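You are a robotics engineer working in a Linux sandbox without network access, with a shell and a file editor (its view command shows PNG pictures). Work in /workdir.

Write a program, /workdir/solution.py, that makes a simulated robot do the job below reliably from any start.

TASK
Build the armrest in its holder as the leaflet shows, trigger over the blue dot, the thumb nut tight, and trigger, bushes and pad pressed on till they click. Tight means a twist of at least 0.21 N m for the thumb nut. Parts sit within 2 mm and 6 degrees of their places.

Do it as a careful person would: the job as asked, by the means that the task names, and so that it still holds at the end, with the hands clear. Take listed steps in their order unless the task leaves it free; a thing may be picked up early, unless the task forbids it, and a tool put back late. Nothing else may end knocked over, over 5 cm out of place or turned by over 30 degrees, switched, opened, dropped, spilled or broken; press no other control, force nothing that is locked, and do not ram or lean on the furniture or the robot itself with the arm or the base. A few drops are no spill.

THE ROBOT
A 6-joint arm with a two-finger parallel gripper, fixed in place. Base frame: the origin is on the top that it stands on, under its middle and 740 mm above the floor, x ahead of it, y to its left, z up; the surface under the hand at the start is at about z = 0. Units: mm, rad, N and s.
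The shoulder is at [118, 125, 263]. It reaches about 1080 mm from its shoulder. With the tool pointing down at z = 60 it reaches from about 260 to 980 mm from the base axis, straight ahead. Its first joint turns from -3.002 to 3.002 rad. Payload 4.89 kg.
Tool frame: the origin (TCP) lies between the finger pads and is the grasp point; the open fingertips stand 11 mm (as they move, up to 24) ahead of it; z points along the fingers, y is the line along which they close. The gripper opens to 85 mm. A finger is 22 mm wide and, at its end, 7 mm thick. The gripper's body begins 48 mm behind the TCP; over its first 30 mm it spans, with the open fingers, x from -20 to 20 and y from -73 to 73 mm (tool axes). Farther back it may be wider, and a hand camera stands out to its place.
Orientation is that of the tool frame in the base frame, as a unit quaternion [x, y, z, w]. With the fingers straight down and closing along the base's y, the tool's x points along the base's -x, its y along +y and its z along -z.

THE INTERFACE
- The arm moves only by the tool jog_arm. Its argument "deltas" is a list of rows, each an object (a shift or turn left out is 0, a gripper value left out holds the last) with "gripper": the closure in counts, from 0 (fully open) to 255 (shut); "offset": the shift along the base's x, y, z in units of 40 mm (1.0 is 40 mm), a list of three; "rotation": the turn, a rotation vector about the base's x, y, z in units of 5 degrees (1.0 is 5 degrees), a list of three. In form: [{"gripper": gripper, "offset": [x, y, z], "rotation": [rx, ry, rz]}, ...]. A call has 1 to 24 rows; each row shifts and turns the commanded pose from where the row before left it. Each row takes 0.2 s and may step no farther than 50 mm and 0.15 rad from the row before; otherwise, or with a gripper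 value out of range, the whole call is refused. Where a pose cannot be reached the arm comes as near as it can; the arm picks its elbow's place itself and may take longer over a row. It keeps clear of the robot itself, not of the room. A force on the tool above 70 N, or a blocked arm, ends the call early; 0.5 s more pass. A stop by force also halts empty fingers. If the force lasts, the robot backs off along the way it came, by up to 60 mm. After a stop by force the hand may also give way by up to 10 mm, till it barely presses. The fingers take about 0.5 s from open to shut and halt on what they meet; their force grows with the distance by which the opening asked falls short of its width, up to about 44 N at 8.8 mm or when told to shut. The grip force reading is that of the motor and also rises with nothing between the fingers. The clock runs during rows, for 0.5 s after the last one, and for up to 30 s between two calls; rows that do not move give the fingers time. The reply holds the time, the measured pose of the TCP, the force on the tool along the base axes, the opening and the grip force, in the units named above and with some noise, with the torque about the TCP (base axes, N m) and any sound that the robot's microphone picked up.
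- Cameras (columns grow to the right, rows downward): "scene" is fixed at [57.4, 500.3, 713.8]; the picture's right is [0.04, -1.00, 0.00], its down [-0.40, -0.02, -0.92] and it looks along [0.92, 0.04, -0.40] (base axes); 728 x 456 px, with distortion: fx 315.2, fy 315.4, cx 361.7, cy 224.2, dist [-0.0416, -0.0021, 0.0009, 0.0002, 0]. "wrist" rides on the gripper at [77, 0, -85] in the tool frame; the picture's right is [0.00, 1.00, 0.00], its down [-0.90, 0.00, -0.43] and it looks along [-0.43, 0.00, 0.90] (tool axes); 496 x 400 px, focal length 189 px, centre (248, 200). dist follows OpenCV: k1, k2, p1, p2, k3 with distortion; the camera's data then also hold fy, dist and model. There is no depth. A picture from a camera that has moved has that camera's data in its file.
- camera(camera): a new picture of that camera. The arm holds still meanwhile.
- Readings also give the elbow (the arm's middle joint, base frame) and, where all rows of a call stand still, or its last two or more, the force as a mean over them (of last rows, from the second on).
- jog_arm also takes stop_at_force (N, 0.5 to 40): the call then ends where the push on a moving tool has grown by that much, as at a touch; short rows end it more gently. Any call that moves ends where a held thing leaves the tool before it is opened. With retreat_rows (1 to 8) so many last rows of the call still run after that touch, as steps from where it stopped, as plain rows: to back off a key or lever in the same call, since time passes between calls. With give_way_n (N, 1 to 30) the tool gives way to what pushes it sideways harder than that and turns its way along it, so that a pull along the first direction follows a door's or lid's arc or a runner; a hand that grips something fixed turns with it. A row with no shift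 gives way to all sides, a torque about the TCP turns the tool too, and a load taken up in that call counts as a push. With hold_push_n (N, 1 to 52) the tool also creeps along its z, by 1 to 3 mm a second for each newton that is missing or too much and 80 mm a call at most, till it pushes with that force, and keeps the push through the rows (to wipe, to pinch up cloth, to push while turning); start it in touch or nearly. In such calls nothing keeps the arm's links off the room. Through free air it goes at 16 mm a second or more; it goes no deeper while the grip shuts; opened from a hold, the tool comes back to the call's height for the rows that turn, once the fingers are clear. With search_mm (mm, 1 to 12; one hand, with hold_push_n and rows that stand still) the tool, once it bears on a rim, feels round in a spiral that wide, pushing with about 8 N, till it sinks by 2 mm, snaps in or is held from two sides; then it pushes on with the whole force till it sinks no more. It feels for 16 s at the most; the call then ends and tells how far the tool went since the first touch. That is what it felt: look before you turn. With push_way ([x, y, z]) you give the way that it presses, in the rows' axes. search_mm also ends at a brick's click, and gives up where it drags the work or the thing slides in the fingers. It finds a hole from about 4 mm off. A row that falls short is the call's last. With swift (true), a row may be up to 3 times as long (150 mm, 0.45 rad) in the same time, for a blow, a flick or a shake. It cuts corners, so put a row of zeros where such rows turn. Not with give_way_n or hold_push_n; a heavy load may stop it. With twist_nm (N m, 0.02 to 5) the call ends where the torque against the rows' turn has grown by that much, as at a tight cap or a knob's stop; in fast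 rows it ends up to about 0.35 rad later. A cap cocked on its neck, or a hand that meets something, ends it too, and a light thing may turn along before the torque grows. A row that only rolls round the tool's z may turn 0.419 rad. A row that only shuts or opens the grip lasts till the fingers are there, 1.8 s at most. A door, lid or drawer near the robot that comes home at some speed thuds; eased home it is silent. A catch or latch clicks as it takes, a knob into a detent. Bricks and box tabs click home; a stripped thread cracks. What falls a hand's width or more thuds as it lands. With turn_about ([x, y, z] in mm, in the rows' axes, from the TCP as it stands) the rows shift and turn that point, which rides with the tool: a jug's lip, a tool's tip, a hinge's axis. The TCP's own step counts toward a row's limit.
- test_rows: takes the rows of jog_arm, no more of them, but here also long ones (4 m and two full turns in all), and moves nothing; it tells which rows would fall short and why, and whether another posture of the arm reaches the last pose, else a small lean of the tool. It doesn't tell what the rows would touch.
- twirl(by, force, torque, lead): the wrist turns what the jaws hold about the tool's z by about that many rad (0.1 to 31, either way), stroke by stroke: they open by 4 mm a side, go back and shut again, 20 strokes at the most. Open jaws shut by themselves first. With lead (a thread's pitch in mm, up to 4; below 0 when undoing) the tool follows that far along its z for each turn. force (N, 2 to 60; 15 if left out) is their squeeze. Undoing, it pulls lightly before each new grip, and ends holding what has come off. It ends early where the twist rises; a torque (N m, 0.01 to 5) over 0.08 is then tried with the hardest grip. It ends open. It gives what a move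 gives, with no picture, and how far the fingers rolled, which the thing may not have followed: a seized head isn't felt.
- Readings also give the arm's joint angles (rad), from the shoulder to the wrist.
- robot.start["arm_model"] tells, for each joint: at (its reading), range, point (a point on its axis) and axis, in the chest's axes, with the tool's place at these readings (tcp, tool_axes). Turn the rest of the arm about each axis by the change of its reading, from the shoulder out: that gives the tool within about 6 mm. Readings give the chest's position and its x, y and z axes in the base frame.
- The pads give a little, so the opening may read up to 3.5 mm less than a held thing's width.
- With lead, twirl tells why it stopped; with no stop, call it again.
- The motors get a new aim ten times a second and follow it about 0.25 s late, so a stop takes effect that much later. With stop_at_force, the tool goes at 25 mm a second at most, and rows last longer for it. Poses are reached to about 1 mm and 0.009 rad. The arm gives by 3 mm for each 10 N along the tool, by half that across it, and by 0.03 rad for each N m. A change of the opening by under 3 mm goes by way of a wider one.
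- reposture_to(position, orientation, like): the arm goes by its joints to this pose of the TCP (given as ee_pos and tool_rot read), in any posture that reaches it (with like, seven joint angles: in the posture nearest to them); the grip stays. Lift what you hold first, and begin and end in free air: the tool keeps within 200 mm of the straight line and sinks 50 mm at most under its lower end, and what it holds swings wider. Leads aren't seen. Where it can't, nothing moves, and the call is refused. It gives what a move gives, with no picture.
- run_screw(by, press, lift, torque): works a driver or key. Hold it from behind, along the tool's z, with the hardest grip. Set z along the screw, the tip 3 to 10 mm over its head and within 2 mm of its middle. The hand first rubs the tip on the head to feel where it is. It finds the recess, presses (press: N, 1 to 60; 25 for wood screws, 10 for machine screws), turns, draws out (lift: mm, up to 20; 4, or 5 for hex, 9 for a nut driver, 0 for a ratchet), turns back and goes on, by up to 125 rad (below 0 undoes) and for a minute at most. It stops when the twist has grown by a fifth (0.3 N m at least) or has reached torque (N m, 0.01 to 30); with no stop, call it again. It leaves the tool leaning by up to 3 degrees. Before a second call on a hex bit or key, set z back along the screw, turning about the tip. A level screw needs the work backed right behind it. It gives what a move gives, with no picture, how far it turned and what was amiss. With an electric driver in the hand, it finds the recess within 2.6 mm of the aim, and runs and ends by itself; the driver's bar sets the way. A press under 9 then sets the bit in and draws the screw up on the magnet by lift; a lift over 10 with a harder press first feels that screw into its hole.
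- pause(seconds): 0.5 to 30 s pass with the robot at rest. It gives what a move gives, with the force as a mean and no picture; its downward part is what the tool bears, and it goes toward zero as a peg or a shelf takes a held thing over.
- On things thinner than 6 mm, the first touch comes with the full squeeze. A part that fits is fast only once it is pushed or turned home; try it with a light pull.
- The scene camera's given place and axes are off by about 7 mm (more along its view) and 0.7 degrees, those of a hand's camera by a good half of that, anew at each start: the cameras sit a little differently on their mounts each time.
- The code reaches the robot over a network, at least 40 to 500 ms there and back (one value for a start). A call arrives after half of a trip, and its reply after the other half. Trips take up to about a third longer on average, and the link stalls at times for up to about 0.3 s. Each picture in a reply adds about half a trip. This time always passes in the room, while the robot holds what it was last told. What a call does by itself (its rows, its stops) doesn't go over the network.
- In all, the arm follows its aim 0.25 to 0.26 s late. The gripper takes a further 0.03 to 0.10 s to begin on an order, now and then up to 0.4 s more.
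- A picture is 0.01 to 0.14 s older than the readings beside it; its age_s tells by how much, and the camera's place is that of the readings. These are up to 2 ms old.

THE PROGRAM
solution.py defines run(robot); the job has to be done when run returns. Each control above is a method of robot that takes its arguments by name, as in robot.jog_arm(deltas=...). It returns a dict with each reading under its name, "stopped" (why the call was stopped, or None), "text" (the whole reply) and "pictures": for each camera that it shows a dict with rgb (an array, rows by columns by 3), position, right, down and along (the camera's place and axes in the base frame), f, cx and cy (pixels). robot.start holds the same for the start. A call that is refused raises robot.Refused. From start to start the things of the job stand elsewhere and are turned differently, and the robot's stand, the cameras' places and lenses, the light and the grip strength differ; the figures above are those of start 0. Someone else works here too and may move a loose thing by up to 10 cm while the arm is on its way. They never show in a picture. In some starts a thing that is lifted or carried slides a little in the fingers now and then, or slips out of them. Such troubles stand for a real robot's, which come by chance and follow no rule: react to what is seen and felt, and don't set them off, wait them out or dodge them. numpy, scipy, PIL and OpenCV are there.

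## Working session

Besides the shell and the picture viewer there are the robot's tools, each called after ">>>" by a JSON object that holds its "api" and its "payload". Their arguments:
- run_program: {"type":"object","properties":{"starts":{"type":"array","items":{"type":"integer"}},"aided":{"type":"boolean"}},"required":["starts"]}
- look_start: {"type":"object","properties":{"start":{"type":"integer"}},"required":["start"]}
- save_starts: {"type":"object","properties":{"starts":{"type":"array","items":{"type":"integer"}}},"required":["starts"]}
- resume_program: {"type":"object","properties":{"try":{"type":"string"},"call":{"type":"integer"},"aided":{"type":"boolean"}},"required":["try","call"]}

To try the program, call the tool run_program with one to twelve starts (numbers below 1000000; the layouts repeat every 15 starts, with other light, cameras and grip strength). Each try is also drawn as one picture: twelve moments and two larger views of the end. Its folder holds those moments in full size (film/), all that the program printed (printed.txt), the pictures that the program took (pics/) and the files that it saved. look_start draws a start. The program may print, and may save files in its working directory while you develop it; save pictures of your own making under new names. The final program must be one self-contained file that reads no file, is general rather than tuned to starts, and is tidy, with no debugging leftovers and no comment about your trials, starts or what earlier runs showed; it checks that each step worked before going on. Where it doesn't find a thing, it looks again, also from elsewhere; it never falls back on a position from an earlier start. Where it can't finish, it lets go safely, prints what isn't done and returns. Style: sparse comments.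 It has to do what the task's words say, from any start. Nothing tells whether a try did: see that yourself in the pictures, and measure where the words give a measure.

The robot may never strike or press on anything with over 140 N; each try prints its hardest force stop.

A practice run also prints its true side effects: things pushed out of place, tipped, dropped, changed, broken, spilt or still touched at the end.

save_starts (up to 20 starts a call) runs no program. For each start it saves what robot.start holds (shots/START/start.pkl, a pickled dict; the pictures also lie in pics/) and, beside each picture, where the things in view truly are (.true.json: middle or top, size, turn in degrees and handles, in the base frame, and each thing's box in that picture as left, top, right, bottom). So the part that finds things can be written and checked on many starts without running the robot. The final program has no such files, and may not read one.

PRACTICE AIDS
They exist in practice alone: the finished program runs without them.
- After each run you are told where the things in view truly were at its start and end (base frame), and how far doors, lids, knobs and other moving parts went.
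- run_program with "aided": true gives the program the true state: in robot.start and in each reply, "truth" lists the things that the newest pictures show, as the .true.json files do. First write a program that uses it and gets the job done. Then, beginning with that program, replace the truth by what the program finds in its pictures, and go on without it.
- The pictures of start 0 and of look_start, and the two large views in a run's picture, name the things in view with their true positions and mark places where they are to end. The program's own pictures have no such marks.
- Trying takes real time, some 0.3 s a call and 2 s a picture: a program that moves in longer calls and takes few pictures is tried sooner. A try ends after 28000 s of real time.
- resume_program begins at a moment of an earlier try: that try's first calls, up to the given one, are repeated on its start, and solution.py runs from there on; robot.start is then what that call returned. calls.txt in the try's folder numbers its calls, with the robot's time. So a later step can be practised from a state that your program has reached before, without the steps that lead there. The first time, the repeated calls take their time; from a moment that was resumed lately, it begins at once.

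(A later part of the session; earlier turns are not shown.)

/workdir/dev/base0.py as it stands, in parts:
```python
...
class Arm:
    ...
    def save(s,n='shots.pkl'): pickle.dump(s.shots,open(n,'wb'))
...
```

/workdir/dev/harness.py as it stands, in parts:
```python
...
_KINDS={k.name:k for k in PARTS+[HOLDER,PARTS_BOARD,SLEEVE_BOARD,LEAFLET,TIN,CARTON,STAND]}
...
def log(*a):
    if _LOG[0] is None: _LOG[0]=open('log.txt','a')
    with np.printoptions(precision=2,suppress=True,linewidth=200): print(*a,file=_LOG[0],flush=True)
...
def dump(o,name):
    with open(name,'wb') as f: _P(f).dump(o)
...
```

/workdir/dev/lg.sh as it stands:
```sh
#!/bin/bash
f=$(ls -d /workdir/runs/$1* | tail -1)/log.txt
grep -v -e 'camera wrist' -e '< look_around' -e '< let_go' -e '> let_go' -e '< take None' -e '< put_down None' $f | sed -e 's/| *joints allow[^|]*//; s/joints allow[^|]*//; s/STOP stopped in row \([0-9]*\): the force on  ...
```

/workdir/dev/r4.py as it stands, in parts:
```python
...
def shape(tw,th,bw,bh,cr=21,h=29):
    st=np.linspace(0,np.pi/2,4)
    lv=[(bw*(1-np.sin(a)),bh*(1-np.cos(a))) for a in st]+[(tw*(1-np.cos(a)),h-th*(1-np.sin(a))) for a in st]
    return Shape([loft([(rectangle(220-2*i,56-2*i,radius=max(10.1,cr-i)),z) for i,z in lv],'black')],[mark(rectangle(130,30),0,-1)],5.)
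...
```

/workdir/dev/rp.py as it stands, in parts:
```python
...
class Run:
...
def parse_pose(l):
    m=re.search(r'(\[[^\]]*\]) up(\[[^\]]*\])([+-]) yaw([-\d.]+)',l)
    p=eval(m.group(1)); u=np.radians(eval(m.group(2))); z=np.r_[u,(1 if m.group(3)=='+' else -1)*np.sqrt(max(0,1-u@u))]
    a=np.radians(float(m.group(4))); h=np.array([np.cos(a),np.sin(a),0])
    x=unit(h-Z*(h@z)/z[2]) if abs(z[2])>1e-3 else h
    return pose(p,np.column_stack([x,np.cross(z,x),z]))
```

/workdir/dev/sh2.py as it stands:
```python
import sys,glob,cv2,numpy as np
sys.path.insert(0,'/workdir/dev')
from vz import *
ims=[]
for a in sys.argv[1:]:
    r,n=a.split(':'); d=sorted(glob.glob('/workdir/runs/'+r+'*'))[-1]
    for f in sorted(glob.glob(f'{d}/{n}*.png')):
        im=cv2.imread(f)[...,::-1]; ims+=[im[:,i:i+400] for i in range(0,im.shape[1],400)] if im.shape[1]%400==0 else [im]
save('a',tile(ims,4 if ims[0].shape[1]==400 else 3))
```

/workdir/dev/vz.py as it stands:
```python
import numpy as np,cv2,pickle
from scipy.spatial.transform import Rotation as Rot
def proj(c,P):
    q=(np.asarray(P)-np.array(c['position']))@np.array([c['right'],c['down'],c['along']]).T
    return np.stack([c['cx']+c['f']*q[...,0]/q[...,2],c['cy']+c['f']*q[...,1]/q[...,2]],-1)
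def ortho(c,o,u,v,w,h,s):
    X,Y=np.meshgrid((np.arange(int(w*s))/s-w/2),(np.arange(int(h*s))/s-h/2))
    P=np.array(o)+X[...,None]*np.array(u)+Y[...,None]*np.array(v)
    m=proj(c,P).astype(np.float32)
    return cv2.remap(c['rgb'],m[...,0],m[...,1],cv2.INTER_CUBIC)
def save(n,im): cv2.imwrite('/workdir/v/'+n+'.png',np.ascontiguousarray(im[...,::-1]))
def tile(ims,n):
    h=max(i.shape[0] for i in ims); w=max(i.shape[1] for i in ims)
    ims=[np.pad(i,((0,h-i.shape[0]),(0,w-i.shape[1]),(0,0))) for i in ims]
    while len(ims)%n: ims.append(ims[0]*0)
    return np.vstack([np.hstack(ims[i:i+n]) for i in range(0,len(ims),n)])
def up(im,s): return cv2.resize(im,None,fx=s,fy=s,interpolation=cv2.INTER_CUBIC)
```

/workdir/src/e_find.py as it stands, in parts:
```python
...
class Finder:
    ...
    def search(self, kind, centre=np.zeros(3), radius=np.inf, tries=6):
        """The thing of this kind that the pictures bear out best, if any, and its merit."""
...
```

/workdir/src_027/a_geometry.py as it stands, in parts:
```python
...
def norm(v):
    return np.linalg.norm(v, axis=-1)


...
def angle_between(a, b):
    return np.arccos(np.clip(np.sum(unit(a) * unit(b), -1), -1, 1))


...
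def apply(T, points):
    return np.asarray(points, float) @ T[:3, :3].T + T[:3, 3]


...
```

```bash
cd /workdir; dev/lg.sh 029_start58 190 | grep -A14 -e '^#826' -e '^#866' | cut -c1-200; cd dev; cat > /tmp/s.py <<'E'
from rp import *
r=Run('029_start58')
ims=[]
for k,c in enumerate(r.cams):
    if 822<c[1]<840 or 862<c[1]<876:
        im=cv2.imread(r.files[k])[...,::-1].copy(); cv2.putText(im,str(c[1]),(5,20),0,0.7,(255,0,0),2); ims.append(im)
save('a',tile(ims,4))
E
python3 /tmp/s.py 2>&1 | tail -3 || true; PYTHONPATH=/workdir/dev python3 /tmp/s.py; ls ../runs/029_start58/film
```

```text
#826 5r d=[0,0,-15] g255 {'saf': 4} -> t1574.4 p[492.8,405.6,115.9] F[-0.4,0.4,0.9] w57.3 gf27.9 STOPF5| 
#827 1r d=[0,0,0] g33 -> t1575.4 p[492.4,405.8,116.3] F[-1.3,-0.4,1.8] w74.4 
#828 3r d=[-29.7,11,14.9] g33 -> t1576.6 p[463.4,417,130.6] F[1.2,0.5,-0.9] w74.4 
< set_aside True cpu9
< try_step None cpu16
> try_step seat(arm pad,0)
> undone <arm pad [429.93,428.35,-0.2] yaw-20.2> seat(arm pad,0)
< undone False 
> study <arm pad [429.93,428.35,-0.2] yaw-20.2>
#829 1r d=[0,0,0] g0 -> t1577.6 p[463.6,417.2,131.5] F[0.2,0,-0.4] w85.5 
#830 8r d=[-29.1,8.3,-26.4] g0 -> t1580.0 p[434.1,428.4,115.7] F[-8.2,3,24.2] w85.5 
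#832 13r d=[18.5,-45.5,-26.2] g0 -> t1581.5 p[437.7,418.1,119.4] F[-1.2,0.2,-0.1] w85.5 STOP stopped in row 4: the force on the tool passed its limit at 80 N (the | stops so far: 1,the harde
#833 11r d=[43.1,-35.2,23.1] g0 -> t1584.4 p[480.6,383.3,143.8] F[0.2,0.2,0.3] w85.5 | stops so far: 1,the hardest at 80 N
< recognise False <arm pad [429.93,428.35,-0.2] yaw-20.2> support 0.00 cpu1
> lose <arm pad [429.93,428.35,-0.2] yaw-20.2> [429.9,428.4,14.3]
--
#866 5r d=[0,0,-15] g255 {'saf': 4} -> t1638.5 p[494.4,404.3,115.6] F[0.1,0.4,0.7] w56.0 gf27.6 STOPF5| stops so far: 1,the hardest at 80 N
#867 1r d=[0,0,0] g33 -> t1639.5 p[494.3,404.4,115.5] F[0.3,0.5,-0.7] w74.9 | stops so far: 1,the hardest at 80 N
#868 3r d=[-31.8,0.2,14.6] g33 -> t1640.7 p[462.7,405.9,129.9] F[-0.4,0,-0.3] w74.9 | stops so far: 1,the hardest at 80 N
< set_aside True cpu3
< try_step None cpu7
> try_step seat(arm pad,0)
> undone <arm pad [425.72,404.22,-0.15] yaw-0.2> seat(arm pad,0)
< undone False 
> study <arm pad [425.72,404.22,-0.15] yaw-0.2>
#869 1r d=[0,0,0] g0 -> t1641.8 p[462.6,405.9,129.7] F[0.3,0.1,0] w85.2 | stops so far: 1,the hardest at 80 N
#870 9r d=[-32.3,1.5,-24.5] g0 -> t1644.3 p[430.1,408.4,115.7] F[-7.1,2,20.3] w85.2 | stops so far: 1,the hardest at 80 N
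#872 12r d=[46.1,-6.6,-26.1] g0 -> t1645.8 p[449.5,413.6,123.2] F[-0.8,1,-1.2] w85.2 STOP stopped in row 4: the force on the tool passed its limit at 89 N (the | stops so far: 2,the hardest 
#873 11r d=[40.8,12.6,19.4] g0 -> t1648.7 p[494.1,427.8,152.8] F[2.4,0.6,19.7] w85.2 | stops so far: 2,the hardest at 89 N
< recognise False <arm pad [425.72,404.22,-0.15] yaw-0.2> support 0.01 cpu1
> lose <arm pad [425.72,404.22,-0.15] yaw-0.2> [425.7,404.2,14.4]
  File "/tmp/s.py", line 1, in <module>
    from rp import *
ModuleNotFoundError: No module named 'rp'
00_0s.png
01_38s.png
02_129s.png
03_188s.png
04_265s.png
05_371s.png
06_573s.png
07_800s.png
08_1008s.png
09_1231s.png
10_1549s.png
11_1795s.pngTraceback (most recent call last):
  File "/tmp/s.py", line 1, in <module>
    from rp import *
  File "/workdir/dev/rp.py", line 3, in <module>
    import solution as S
  File "/workdir/solution.py", line 13, in <module>
    import cv2
ModuleNotFoundError: No module named 'cv2'
```

View /workdir/v/a.png

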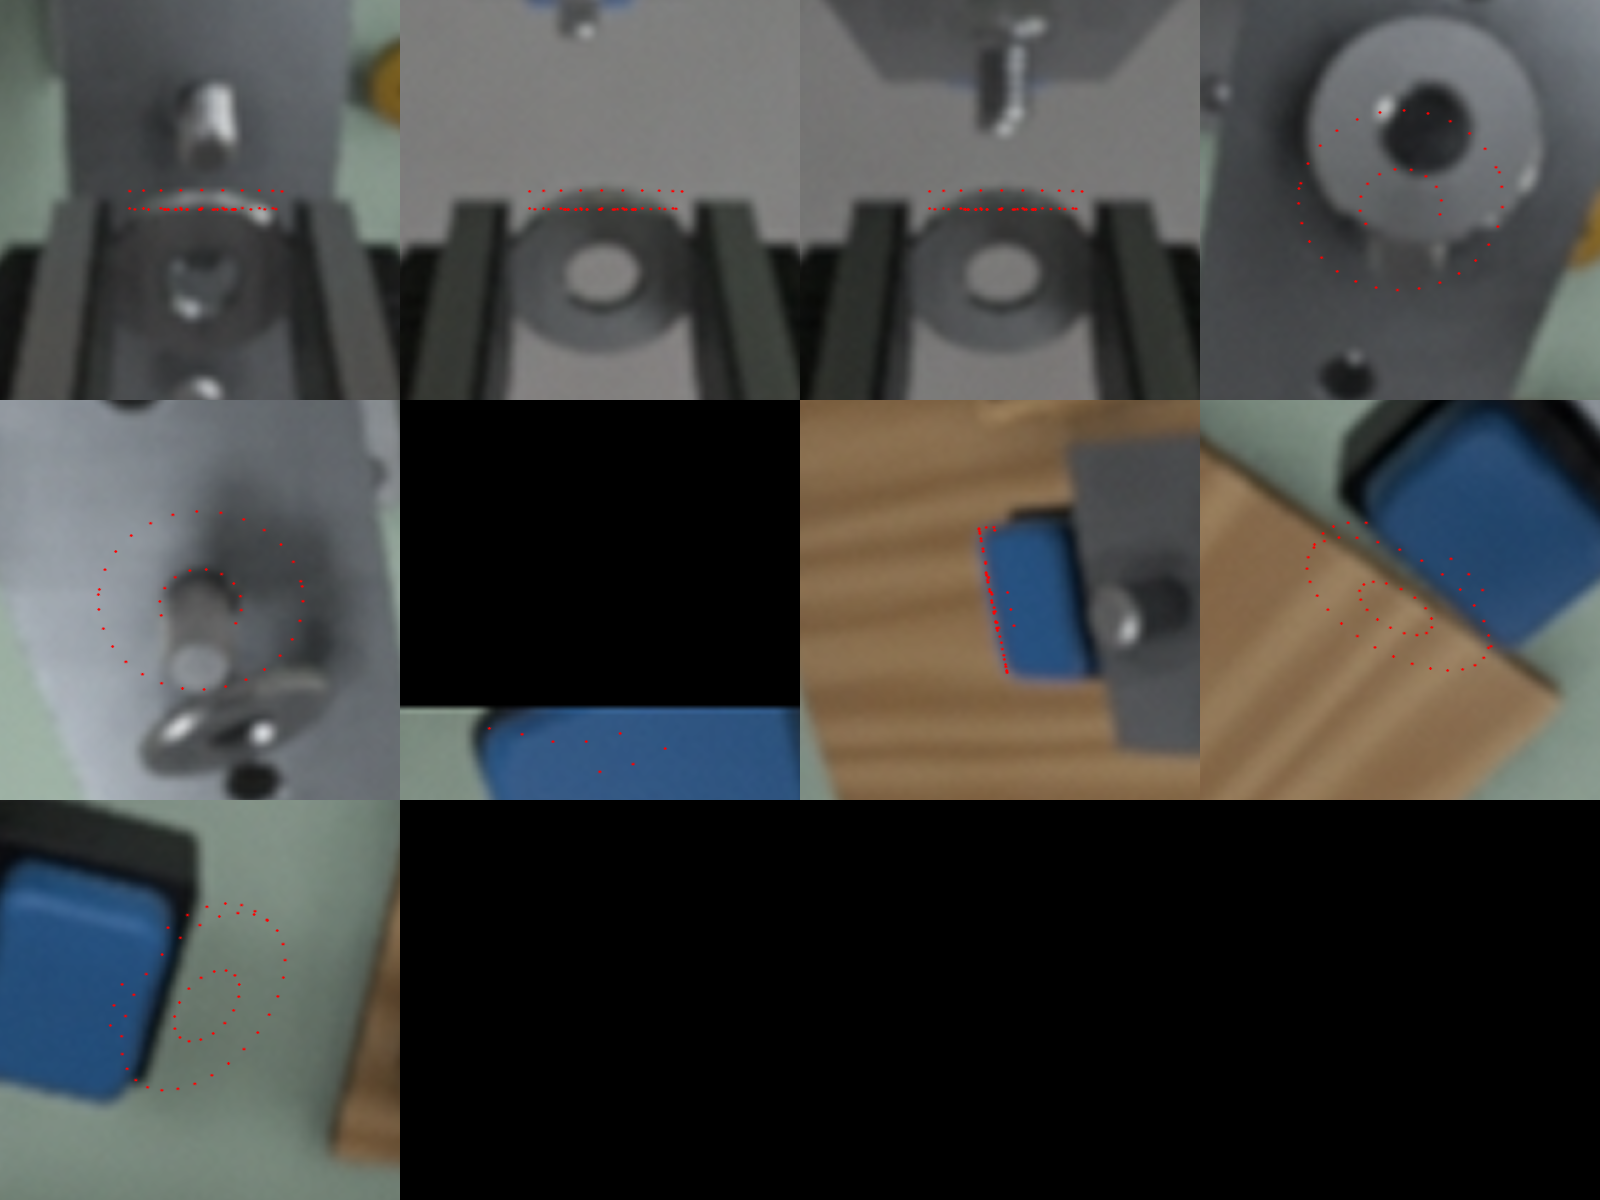

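```bash
cd /workdir/dev; cp /tmp/s.py tmp1.py; python3 tmp1.py
```

```text
(no output)
```

View /workdir/v/a.png

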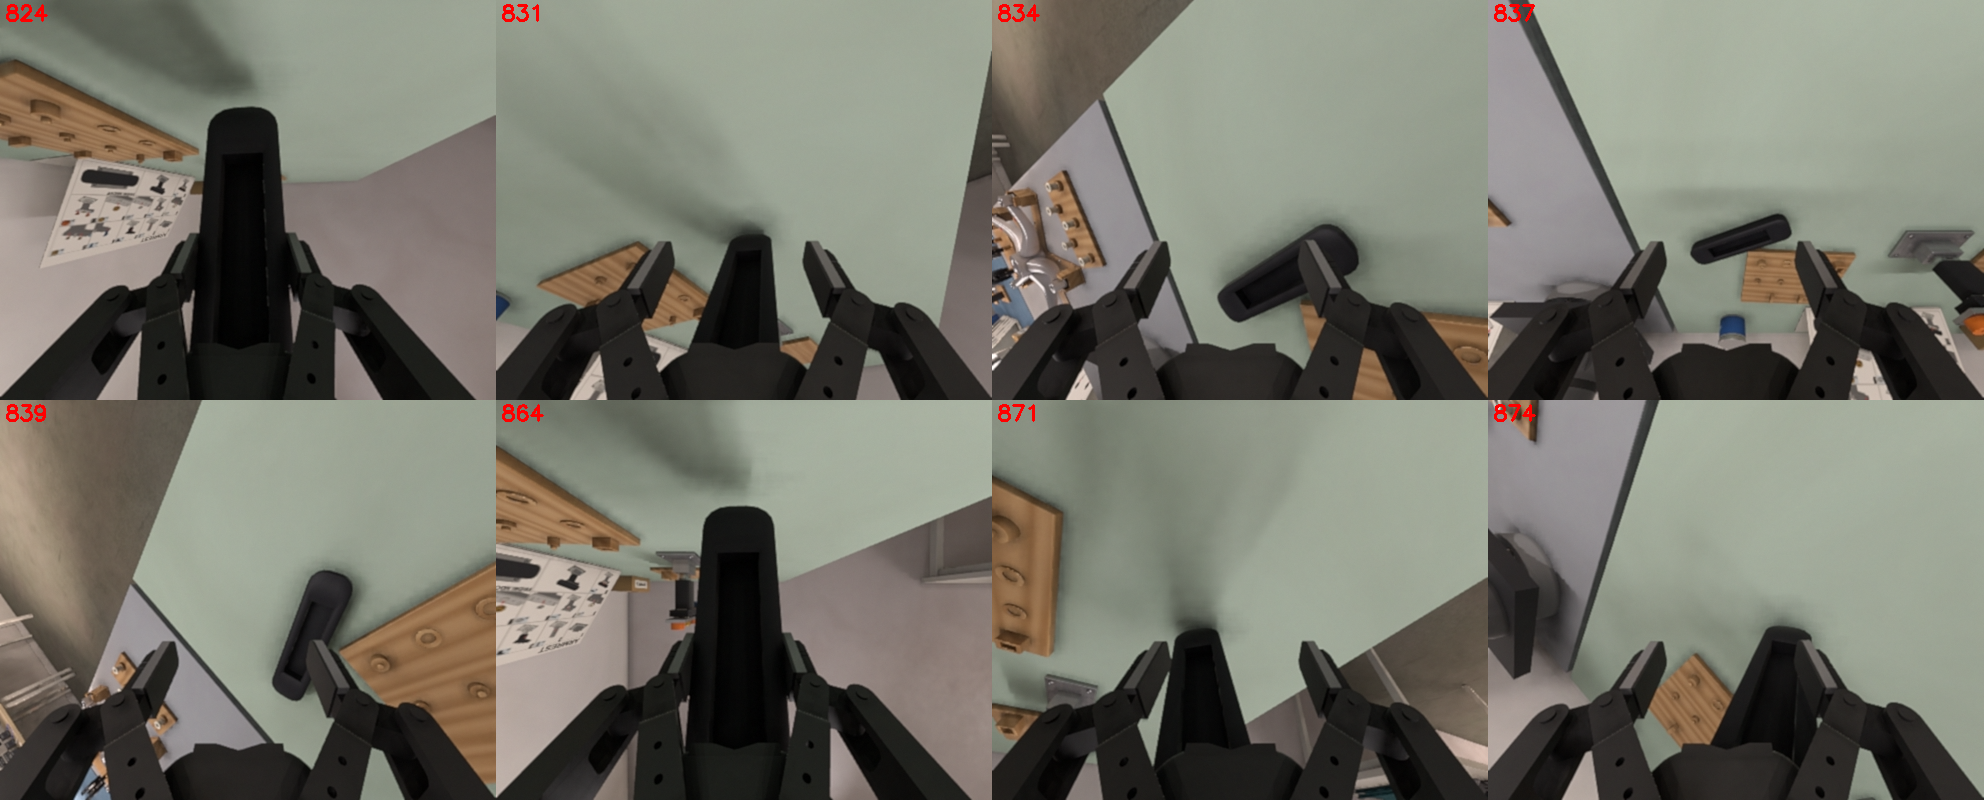

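```bash
cd /workdir; python3 dev/sh2.py 029_start58:o349 029_start58:o380 029_start58:o382 029_start58:o408 029_start58:o434 029_start58:o436 029_start58:o495 029_start58:o537; dev/lg.sh 029_start58 170 | awk '/^#364 /{f=1} /^#392 /{f=0} f' | grep -v '< follow'; dev/lg.sh 029_start58 170 | awk '/^#422 /{f=1} /^#457 /{f=0} f' | grep -v '< follow'
```

```text
#364 10r d=[-298.8,-172.7,-124] g0 -> t659.0 p[516.1,57.2,57.1] F[-0.1,-0.3,-0.7] w84.8 
#366 20r d=[65.2,17.8,-0.6] g0 -> t663.8 p[581.4,76.6,56] F[-1.2,-0.3,-0.3] w84.8 
< recognise True <ball plunger [543.5,69.87,11.7] yaw-65.7> support 0.64 cpu1
< study [2] cpu1
< plan_build Plan(c2.3 w12 pt[0,0,8] tcp[7.5,0,28.6] lean0/0 open30.0/30.0 goal[888.27,260.56,139.91] up[0,-0.1]+ yaw15.2) 
> take <ball plunger [543.5,69.87,11.7] yaw-65.7> Plan(c2.3 w12 pt[0,0,8] tcp[7.5,0,28.6] lean0/0 open30.0/30.0 goal[888.27,260.56,139.91] up[0,-0.1]+ yaw15.2) [2]
#368 5r d=[-32.2,-2.5,19.4] g0 -> t666.4 p[549.1,73.4,74.9] F[0.4,0.5,0.3] w84.8 
#369 1r d=[0,0,0] g164 -> t667.8 p[549.1,73.2,75] F[-0.3,-0.6,0] w30.6 
#371 2r d=[0.2,1,-4.5] g164 -> t669.0 p[549,74.8,70.7] F[0.4,-0.4,0.1] w30.6 
#372 6r d=[0.3,-0.6,-28.2] g164 {'saf': 6} -> t670.8 p[549.9,74,42.3] F[0,0,-0.6] w30.6 
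#373 2r d=[-0.6,0.2,-1.8] g164 -> t671.8 p[550,74.3,40.4] F[0.5,0.1,0.2] w30.6 
#374 1r d=[-0.3,-0.1,0] g164 -> t672.6 p[549.8,74.4,40.4] F[0.9,-0.4,0] w30.6 
#375 1r d=[-0.2,-0.1,0] g164 -> t673.4 p[549.9,74.4,40.4] F[0,0.1,-0.3] w30.6 
#376 1r d=[0,0,0] g255 -> t674.4 p[548.8,74.1,40.3] F[-0.8,0.6,-0.9] w12.0 gf28.2 
#377 2r d=[0,0,0] g255 -> t675.4 p[548.8,74,40.3] F[0.9,-0.1,0.6] w12.0 gf27.9 
> comes_free 25.00
#378 4r d=[0,0,25] g255 {'saf': 20} -> t677.0 p[548.6,74.3,65.4] F[-0.4,0.5,-0.4] w12.0 gf27.5 
< comes_free True 
> insert seat(ball plunger,28.0)
#379 16r d=[346.8,188.5,131.9] g255 -> t680.9 p[895.5,263.7,197.6] F[0,-0.1,1.2] w12.0 gf27.8 
< check_load View held [8.1,0.01,24.06] up[-0.2,0]- yaw180.0 nominal [7.5,0,28.6] up[0,0]- yaw180.0 support 0.43
#381 4r d=[-0.5,-0.9,-20.8] g255 -> t682.8 p[895,261.7,176.2] F[0.2,-0.1,-0.3] w12.0 gf27.4 
< check_load View held [8.11,0.01,24.05] up[-0.4,0]- yaw180.0 nominal [7.5,0,28.6] up[0,0]- yaw180.0 support 0.40
#383 2r d=[-0.1,1.2,-3.4] g255 -> t684.1 p[894.7,263.4,173.3] F[0.1,0,-0.7] w12.0 gf27.3 
#384 1r d=[0.1,-0.3,-0.2] g255 -> t685.0 p[895.4,262.3,172.7] F[0.3,-0.7,0] w12.0 gf27.9 
#385 1r d=[-0.2,0.2,0] g255 -> t685.8 p[894.7,263.3,173.1] F[0,-0.1,0] w12.0 gf28.5 
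> feel_in seat(ball plunger,28.0) 5.00
< height 13.95 
#386 3r d=[0,0,-9] g255 {'saf': 4} -> t686.8 p[894.9,263.3,172.2] F[-0.4,-0.1,0.2] w12.0 gf27.7 STOPF2| 
< height 13.07 
< height 13.07 
< height 13.07 
< feel_in False 
< height 13.07 
#387 3r d=[0,0,20.6] g255 -> t688.0 p[895.1,263.2,192.6] F[-0.3,1.1,-0.6] w12.0 gf27.5 
#388 1r d=[-0.2,-0.3,0.2] g255 -> t688.9 p[894.9,262,192.7] F[-0.7,0.5,-0.7] w12.0 gf27.8 
< check_load View held [8.15,0,24.07] up[-0.5,0]- yaw180.0 nominal [7.5,0,28.6] up[0,0]- yaw180.0 support 0.44
#390 3r d=[-0.1,1,-15.8] g255 -> t690.3 p[894.1,263.1,176.8] F[1.2,-0.4,0.1] w12.0 gf27.8 
< check_load View held [8.19,0,24.08] up[-0.7,0]- yaw180.0 nominal [7.5,0,28.6] up[0,0]- yaw180.0 support 0.39
#422 2r d=[-28.7,-17.1,15.5] g0 -> t738.4 p[318.8,312.3,63.6] F[0.3,-0.1,-0.2] w85.2 
#423 1r d=[0,0,0] g164 -> t739.6 p[318.5,312.3,63.8] F[-0.4,-0.1,0] w30.1 
#425 2r d=[0.3,-0.4,-5.3] g164 -> t740.8 p[318.5,312.3,58.4] F[0.9,-0.7,0.4] w30.1 
#426 6r d=[0.3,-0.4,-27.9] g164 {'saf': 6} -> t742.6 p[319.4,310.7,30.6] F[-0.4,-0.2,-0.2] w30.1 
#427 2r d=[-0.6,1.2,-2.1] g164 -> t743.6 p[318.7,311.7,28.3] F[0.3,-0.6,-0.8] w30.1 
#428 1r d=[0.1,0.1,0.1] g164 -> t744.4 p[318.7,311.7,28.3] F[-0.1,-0.8,0.2] w30.1 
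#429 1r d=[0,0.1,0.1] g164 -> t745.2 p[318.7,311.7,28.3] F[-0.3,0.3,-0.6] w30.1 
#430 1r d=[0,0,0] g255 -> t746.2 p[319.5,312.3,28.1] F[-0.4,0.2,0] w11.9 gf27.1 
#431 2r d=[0,0,0] g255 -> t747.2 p[319.5,312.3,28.1] F[0.5,-1,0.9] w11.9 gf27.8 
> comes_free 25.00
#432 4r d=[0,0,25] g255 {'saf': 20} -> t748.8 p[318.7,312.9,53] F[-0.3,0.3,-0.1] w11.9 gf27.7 
< comes_free True 
> insert seat(ball plunger,28.0)
#433 24r d=[568.8,-52.2,144] g255 -> t754.3 p[887.8,260.1,196.3] F[-0.2,-0.1,1.2] w11.9 gf27.7 
< check_load View held [1.48,0,28.39] up[-14.4,0]- yaw180.0 nominal [0,0,28.6] up[0,0]- yaw180.0 support 0.48
#435 2r d=[-5.8,0.6,0.1] g255 -> t755.8 p[881.6,261.2,197.2] F[-0.2,0.4,0.3] w11.9 gf27.8 
< check_load View held [1.49,0,28.4] up[-14.5,0]- yaw180.0 nominal [0,0,28.6] up[0,0]- yaw180.0 support 0.40
#437 3r d=[0.1,-0.5,-16.8] g255 -> t757.3 p[881.5,260.1,180.2] F[-0.3,0.7,-0.1] w11.9 gf27.8 
< check_load View held [1.54,0,28.43] up[-14.5,0]- yaw180.0 nominal [0,0,28.6] up[0,0]- yaw180.0 support 0.51
#439 2r d=[0.2,0.4,-3.8] g255 -> t758.5 p[881.4,260,176.1] F[-0.4,-0.7,-0.1] w11.9 gf27.7 
#440 1r d=[0.1,0.2,0.2] g255 -> t759.3 p[882.2,261,176.8] F[-0.1,-0.7,0.3] w11.9 gf27.9 
#441 1r d=[-0.2,-0.2,-0.1] g255 -> t760.1 p[882.2,260.8,176.9] F[0.4,-1,-0.5] w11.9 gf27.8 
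> feel_in seat(ball plunger,28.0) 5.00
< height 14.14 
#442 3r d=[0,0,-9.1] g255 {'saf': 4} -> t761.7 p[882.1,260.5,170] F[0.2,-0.1,-0.4] w11.9 gf27.6 STOPF3| 
< height 7.28 
< height 7.28 
< height 7.28 
#443 2r d=[0,0,0] g255 {'hold_push_n': 8,'search_mm': 3,'push_way': [0,0,-1]} -> t778.9 p[880.2,260,170.6] F[4,-0.5,7.2] w11.9 gf28.0 | the tool went since the first touc
< height 7.90 
#444 3r d=[0,0,2.6] g255 -> t780.1 p[879.5,260.4,170.9] F[1.8,-1.5,3.1] w11.9 gf27.5 
#445 3r d=[0.4,0,1.3] g255 -> t781.3 p[880.2,260.3,170.3] F[2.5,0,3] w11.9 gf27.3 
#446 3r d=[0.3,0,0.9] g255 -> t782.5 p[879.9,260.7,170.4] F[2.6,-0.2,2.7] w11.9 gf27.8 
< height 7.67 
#447 1r d=[0,0,-2.7] g255 {'saf': 4} -> t783.3 p[880.6,260.6,170.2] F[1.3,-1,5.6] w11.9 gf28.2 
< height 7.48 
< height 7.48 
< height 7.48 
#448 2r d=[0,0,0] g255 {'hold_push_n': 14,'search_mm': 3,'push_way': [0,0,-1]} -> t800.1 p[881.8,260.9,170.1] F[-0.1,-0.9,8.8] w11.9 gf28.1 | the tool went since the firs
< height 7.35 
#449 3r d=[0.3,0,2.6] g255 -> t801.3 p[881.4,260.9,170.2] F[-0.6,-1.4,5] w11.9 gf28.3 
#450 3r d=[0,0,1.5] g255 -> t802.5 p[881.2,260.7,170.1] F[0.3,-0.1,0] w11.9 gf27.5 
< height 7.37 
#451 1r d=[0,0,-2.4] g255 {'saf': 4} -> t803.3 p[881.9,261,170.3] F[-0.7,-0.5,4] w11.9 gf27.8 
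< height 7.58 
< height 7.58 
< height 7.58 
< feel_in False 
#452 3r d=[0,0,1.3] g255 -> t804.5 p[881.8,260.9,170.3] F[-0.3,-0.2,2.9] w11.9 gf27.3 
#453 3r d=[0,0,0.9] g255 -> t805.8 p[881.7,260.9,170.3] F[-1.1,-0.4,0.4] w11.9 gf27.7 
< height 7.57 
#454 3r d=[0,0,26.1] g255 -> t807.0 p[881.7,261,195.7] F[-0.2,-0.2,-0.6] w11.9 gf27.9 
#455 1r d=[0,-0.5,0.7] g255 -> t807.9 p[882.4,260.5,196.3] F[-0.4,-0.7,-0.3] w11.9 gf27.7 
< check_load View held [1.52,0,28.42] up[-14.6,0]- yaw180.0 nominal [0,0,28.6] up[0,0]- yaw180.0 support 0.38
```

View /workdir/v/a.png

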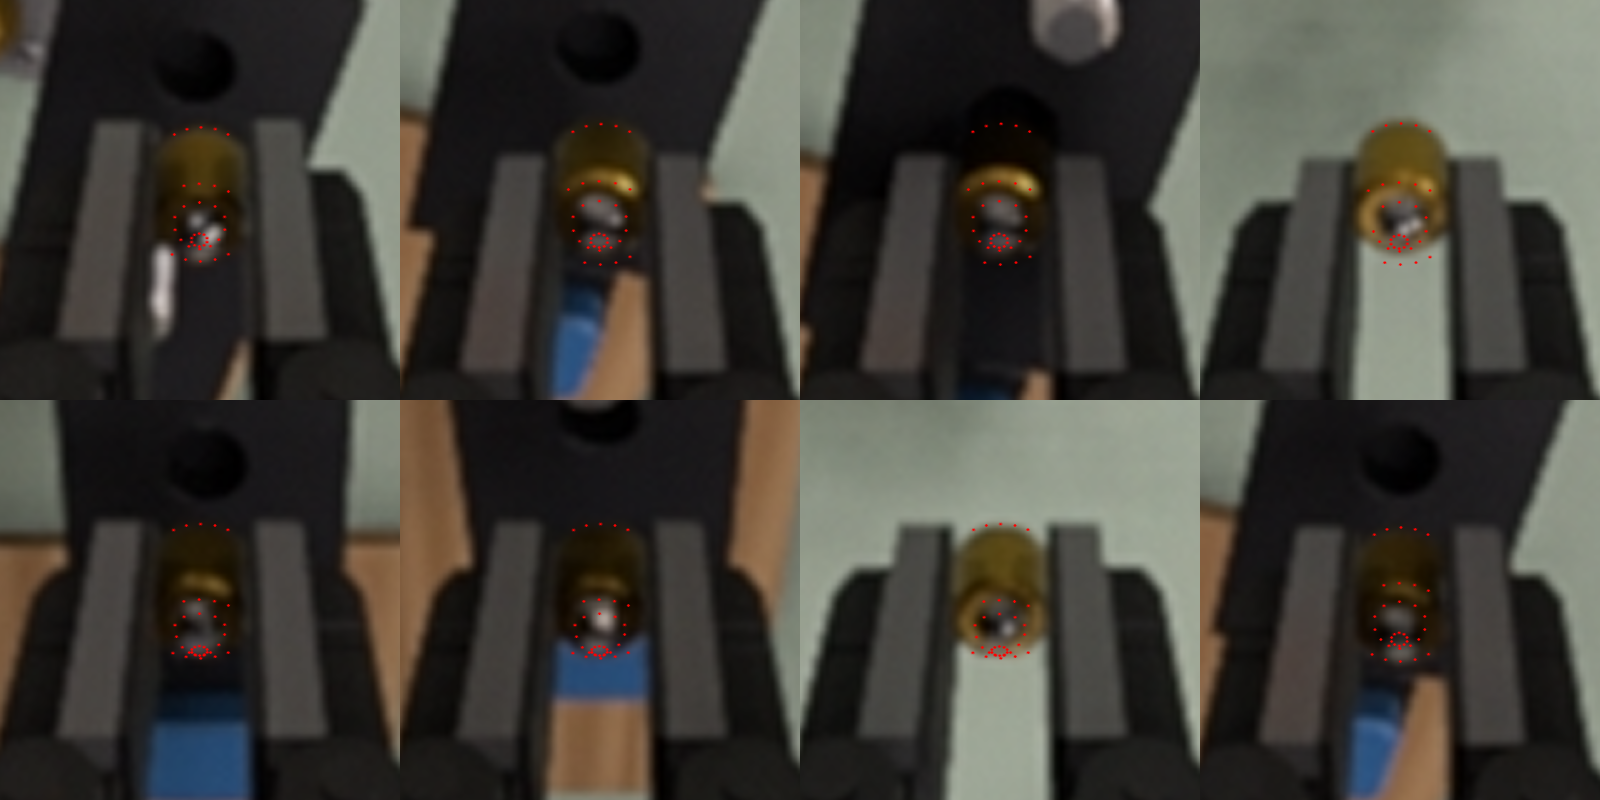

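```bash
cd /workdir/dev; cat > u1.py <<'E'
from rp import *
import collections
rows=[];tot=collections.Counter()
for d in sorted(glob.glob('/workdir/runs/02[5-9]_*')):
    if not os.path.exists(d+'/log.txt'): continue
    name=d.split('/')[-1]; kind=None; call=0; prev=None; after=''
    for l in open(d+'/log.txt'):
        m=re.match(r'#(\d+)',l)
        if m: call=int(m.group(1))
        m=re.search(r'> take <([a-z ]+) \[',l)
        if m: kind=m.group(1); prev=None; after=''
        if '> feel_in' in l: after='touched'
        if '< check_load' in l:
            a,b=l.split('nominal'); H=parse_pose(a); N=parse_pose(b); sup=float(l.split('support')[1].split()[0])
            if prev is None: prev=N; tot[kind]+=1
            K=S._KINDS[kind]; dm=apply(H,K.shape.middle)-apply(prev,K.shape.middle); ang=np.degrees(angle_between(H[:3,2],prev[:3,2]))
            if norm(dm)>2.2 or ang>4: rows.append((kind,name,call,np.round(dm,1).tolist(),round(ang),sup,after))
            prev=H
print(tot)
for r in sorted(rows): print(*r)
import pickle; pickle.dump(rows,open('u1.pkl','wb'))
E
python3 u1.py
```

```text
Counter({'ball plunger': 73, 'arm pad': 49, 'swivel plate': 43, 'pad bush': 35, 'sleeve': 35, 'thumb nut': 34, 'trigger': 24, 'column': 23, 'glide ring': 20, 'washer': 19})
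arm pad 025_start38 501 [-0.2, 0.1, -3.6] 0 0.45 
arm pad 026_start32 632 [4.8, -0.0, 11.1] 10 0.67 
arm pad 026_start36 475 [-0.6, 0.1, -2.8] 1 0.43 
arm pad 026_start36 553 [-0.4, 0.1, -2.3] 0 0.41 
arm pad 026_start36 629 [0.4, 0.1, -2.2] 0 0.43 
arm pad 026_start36 704 [0.0, 0.1, -2.5] 0 0.41 
arm pad 026_start36 759 [-0.0, 0.0, 2.2] 1 0.43 touched
arm pad 027_start43 496 [-0.5, 0.0, 5.6] 0 0.85 
ball plunger 027_start40 478 [0.3, 0.0, 3.9] 0 0.37 
ball plunger 027_start40 539 [-0.2, -0.0, 2.3] 0 0.44 
ball plunger 027_start40 573 [0.6, 0.0, 1.3] 7 0.43 
ball plunger 027_start40 804 [0.8, 0.0, 0.8] 6 0.42 
ball plunger 027_start40 838 [0.6, 0.0, 4.5] 0 0.47 
ball plunger 027_start40 870 [-0.1, -0.0, -1.3] 39 0.47 
ball plunger 027_start46 228 [0.0, -0.0, 2.8] 0 0.5 
ball plunger 029_start55 341 [0.2, -0.0, 2.3] 0 0.43 
ball plunger 029_start55 406 [0.0, 0.0, -2.5] 0 0.53 
ball plunger 029_start55 440 [-0.7, 0.0, 3.2] 1 0.55 
ball plunger 029_start58 380 [0.6, 0.0, -4.5] 0 0.43 
ball plunger 029_start58 434 [-0.4, 0.0, 0.0] 15 0.48 
column 026_start32 429 [-3.8, -0.0, 1.8] 0 0.59 
column 026_start33 146 [-0.0, 0.0, 4.3] 0 0.52 
column 029_start51 90 [9.9, -0.0, 5.4] 1 0.66 
pad bush 029_start54 467 [-0.0, -0.0, -2.3] 1 0.75 
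sleeve 026_start36 112 [9.5, 0.1, 16.3] 1 0.53 
sleeve 027_start43 130 [3.2, -0.1, 2.3] 1 0.69 
sleeve 029_start49 138 [-0.8, -0.0, 3.6] 3 0.63 
sleeve 029_start58 209 [1.3, -0.0, 2.9] 0 0.44 
sleeve 029_start58 231 [1.8, -0.0, 1.5] 3 0.56 
sleeve 029_start62 184 [0.8, -0.0, 5.7] 1 0.6 touched
swivel plate 026_start31 442 [3.2, 0.0, 5.2] 15 0.25 
swivel plate 026_start36 280 [-0.1, 0.2, 2.4] 0 0.73 
swivel plate 029_start62 376 [3.5, -0.0, 10.9] 11 0.28 
thumb nut 028_start45 543 [-0.5, -0.0, 0.4] 179 0.75 
thumb nut 029_start59 377 [-0.6, -0.0, 2.7] 0 0.62 
thumb nut 029_start62 534 [-0.3, -0.0, -0.1] 179 0.72 touched
trigger 026_start36 151 [-0.1, 0.0, 2.9] 0 0.65 touched
trigger 029_start62 210 [-0.2, -0.0, 3.3] 1 0.56 
washer 029_start49 332 [1.1, -0.1, 14.5] 56 0.54 
washer 029_start54 337 [-0.4, 0.0, -0.7] 24 0.33 
washer 029_start54 341 [-1.3, 0.0, -2.2] 26 0.49 
washer 029_start54 346 [0.1, -0.0, -0.1] 11 0.44 
washer 029_start59 347 [0.0, -0.0, -2.2] 0 0.42 
washer 029_start62 439 [-1.2, 0.0, -0.2] 22 0.42 
```

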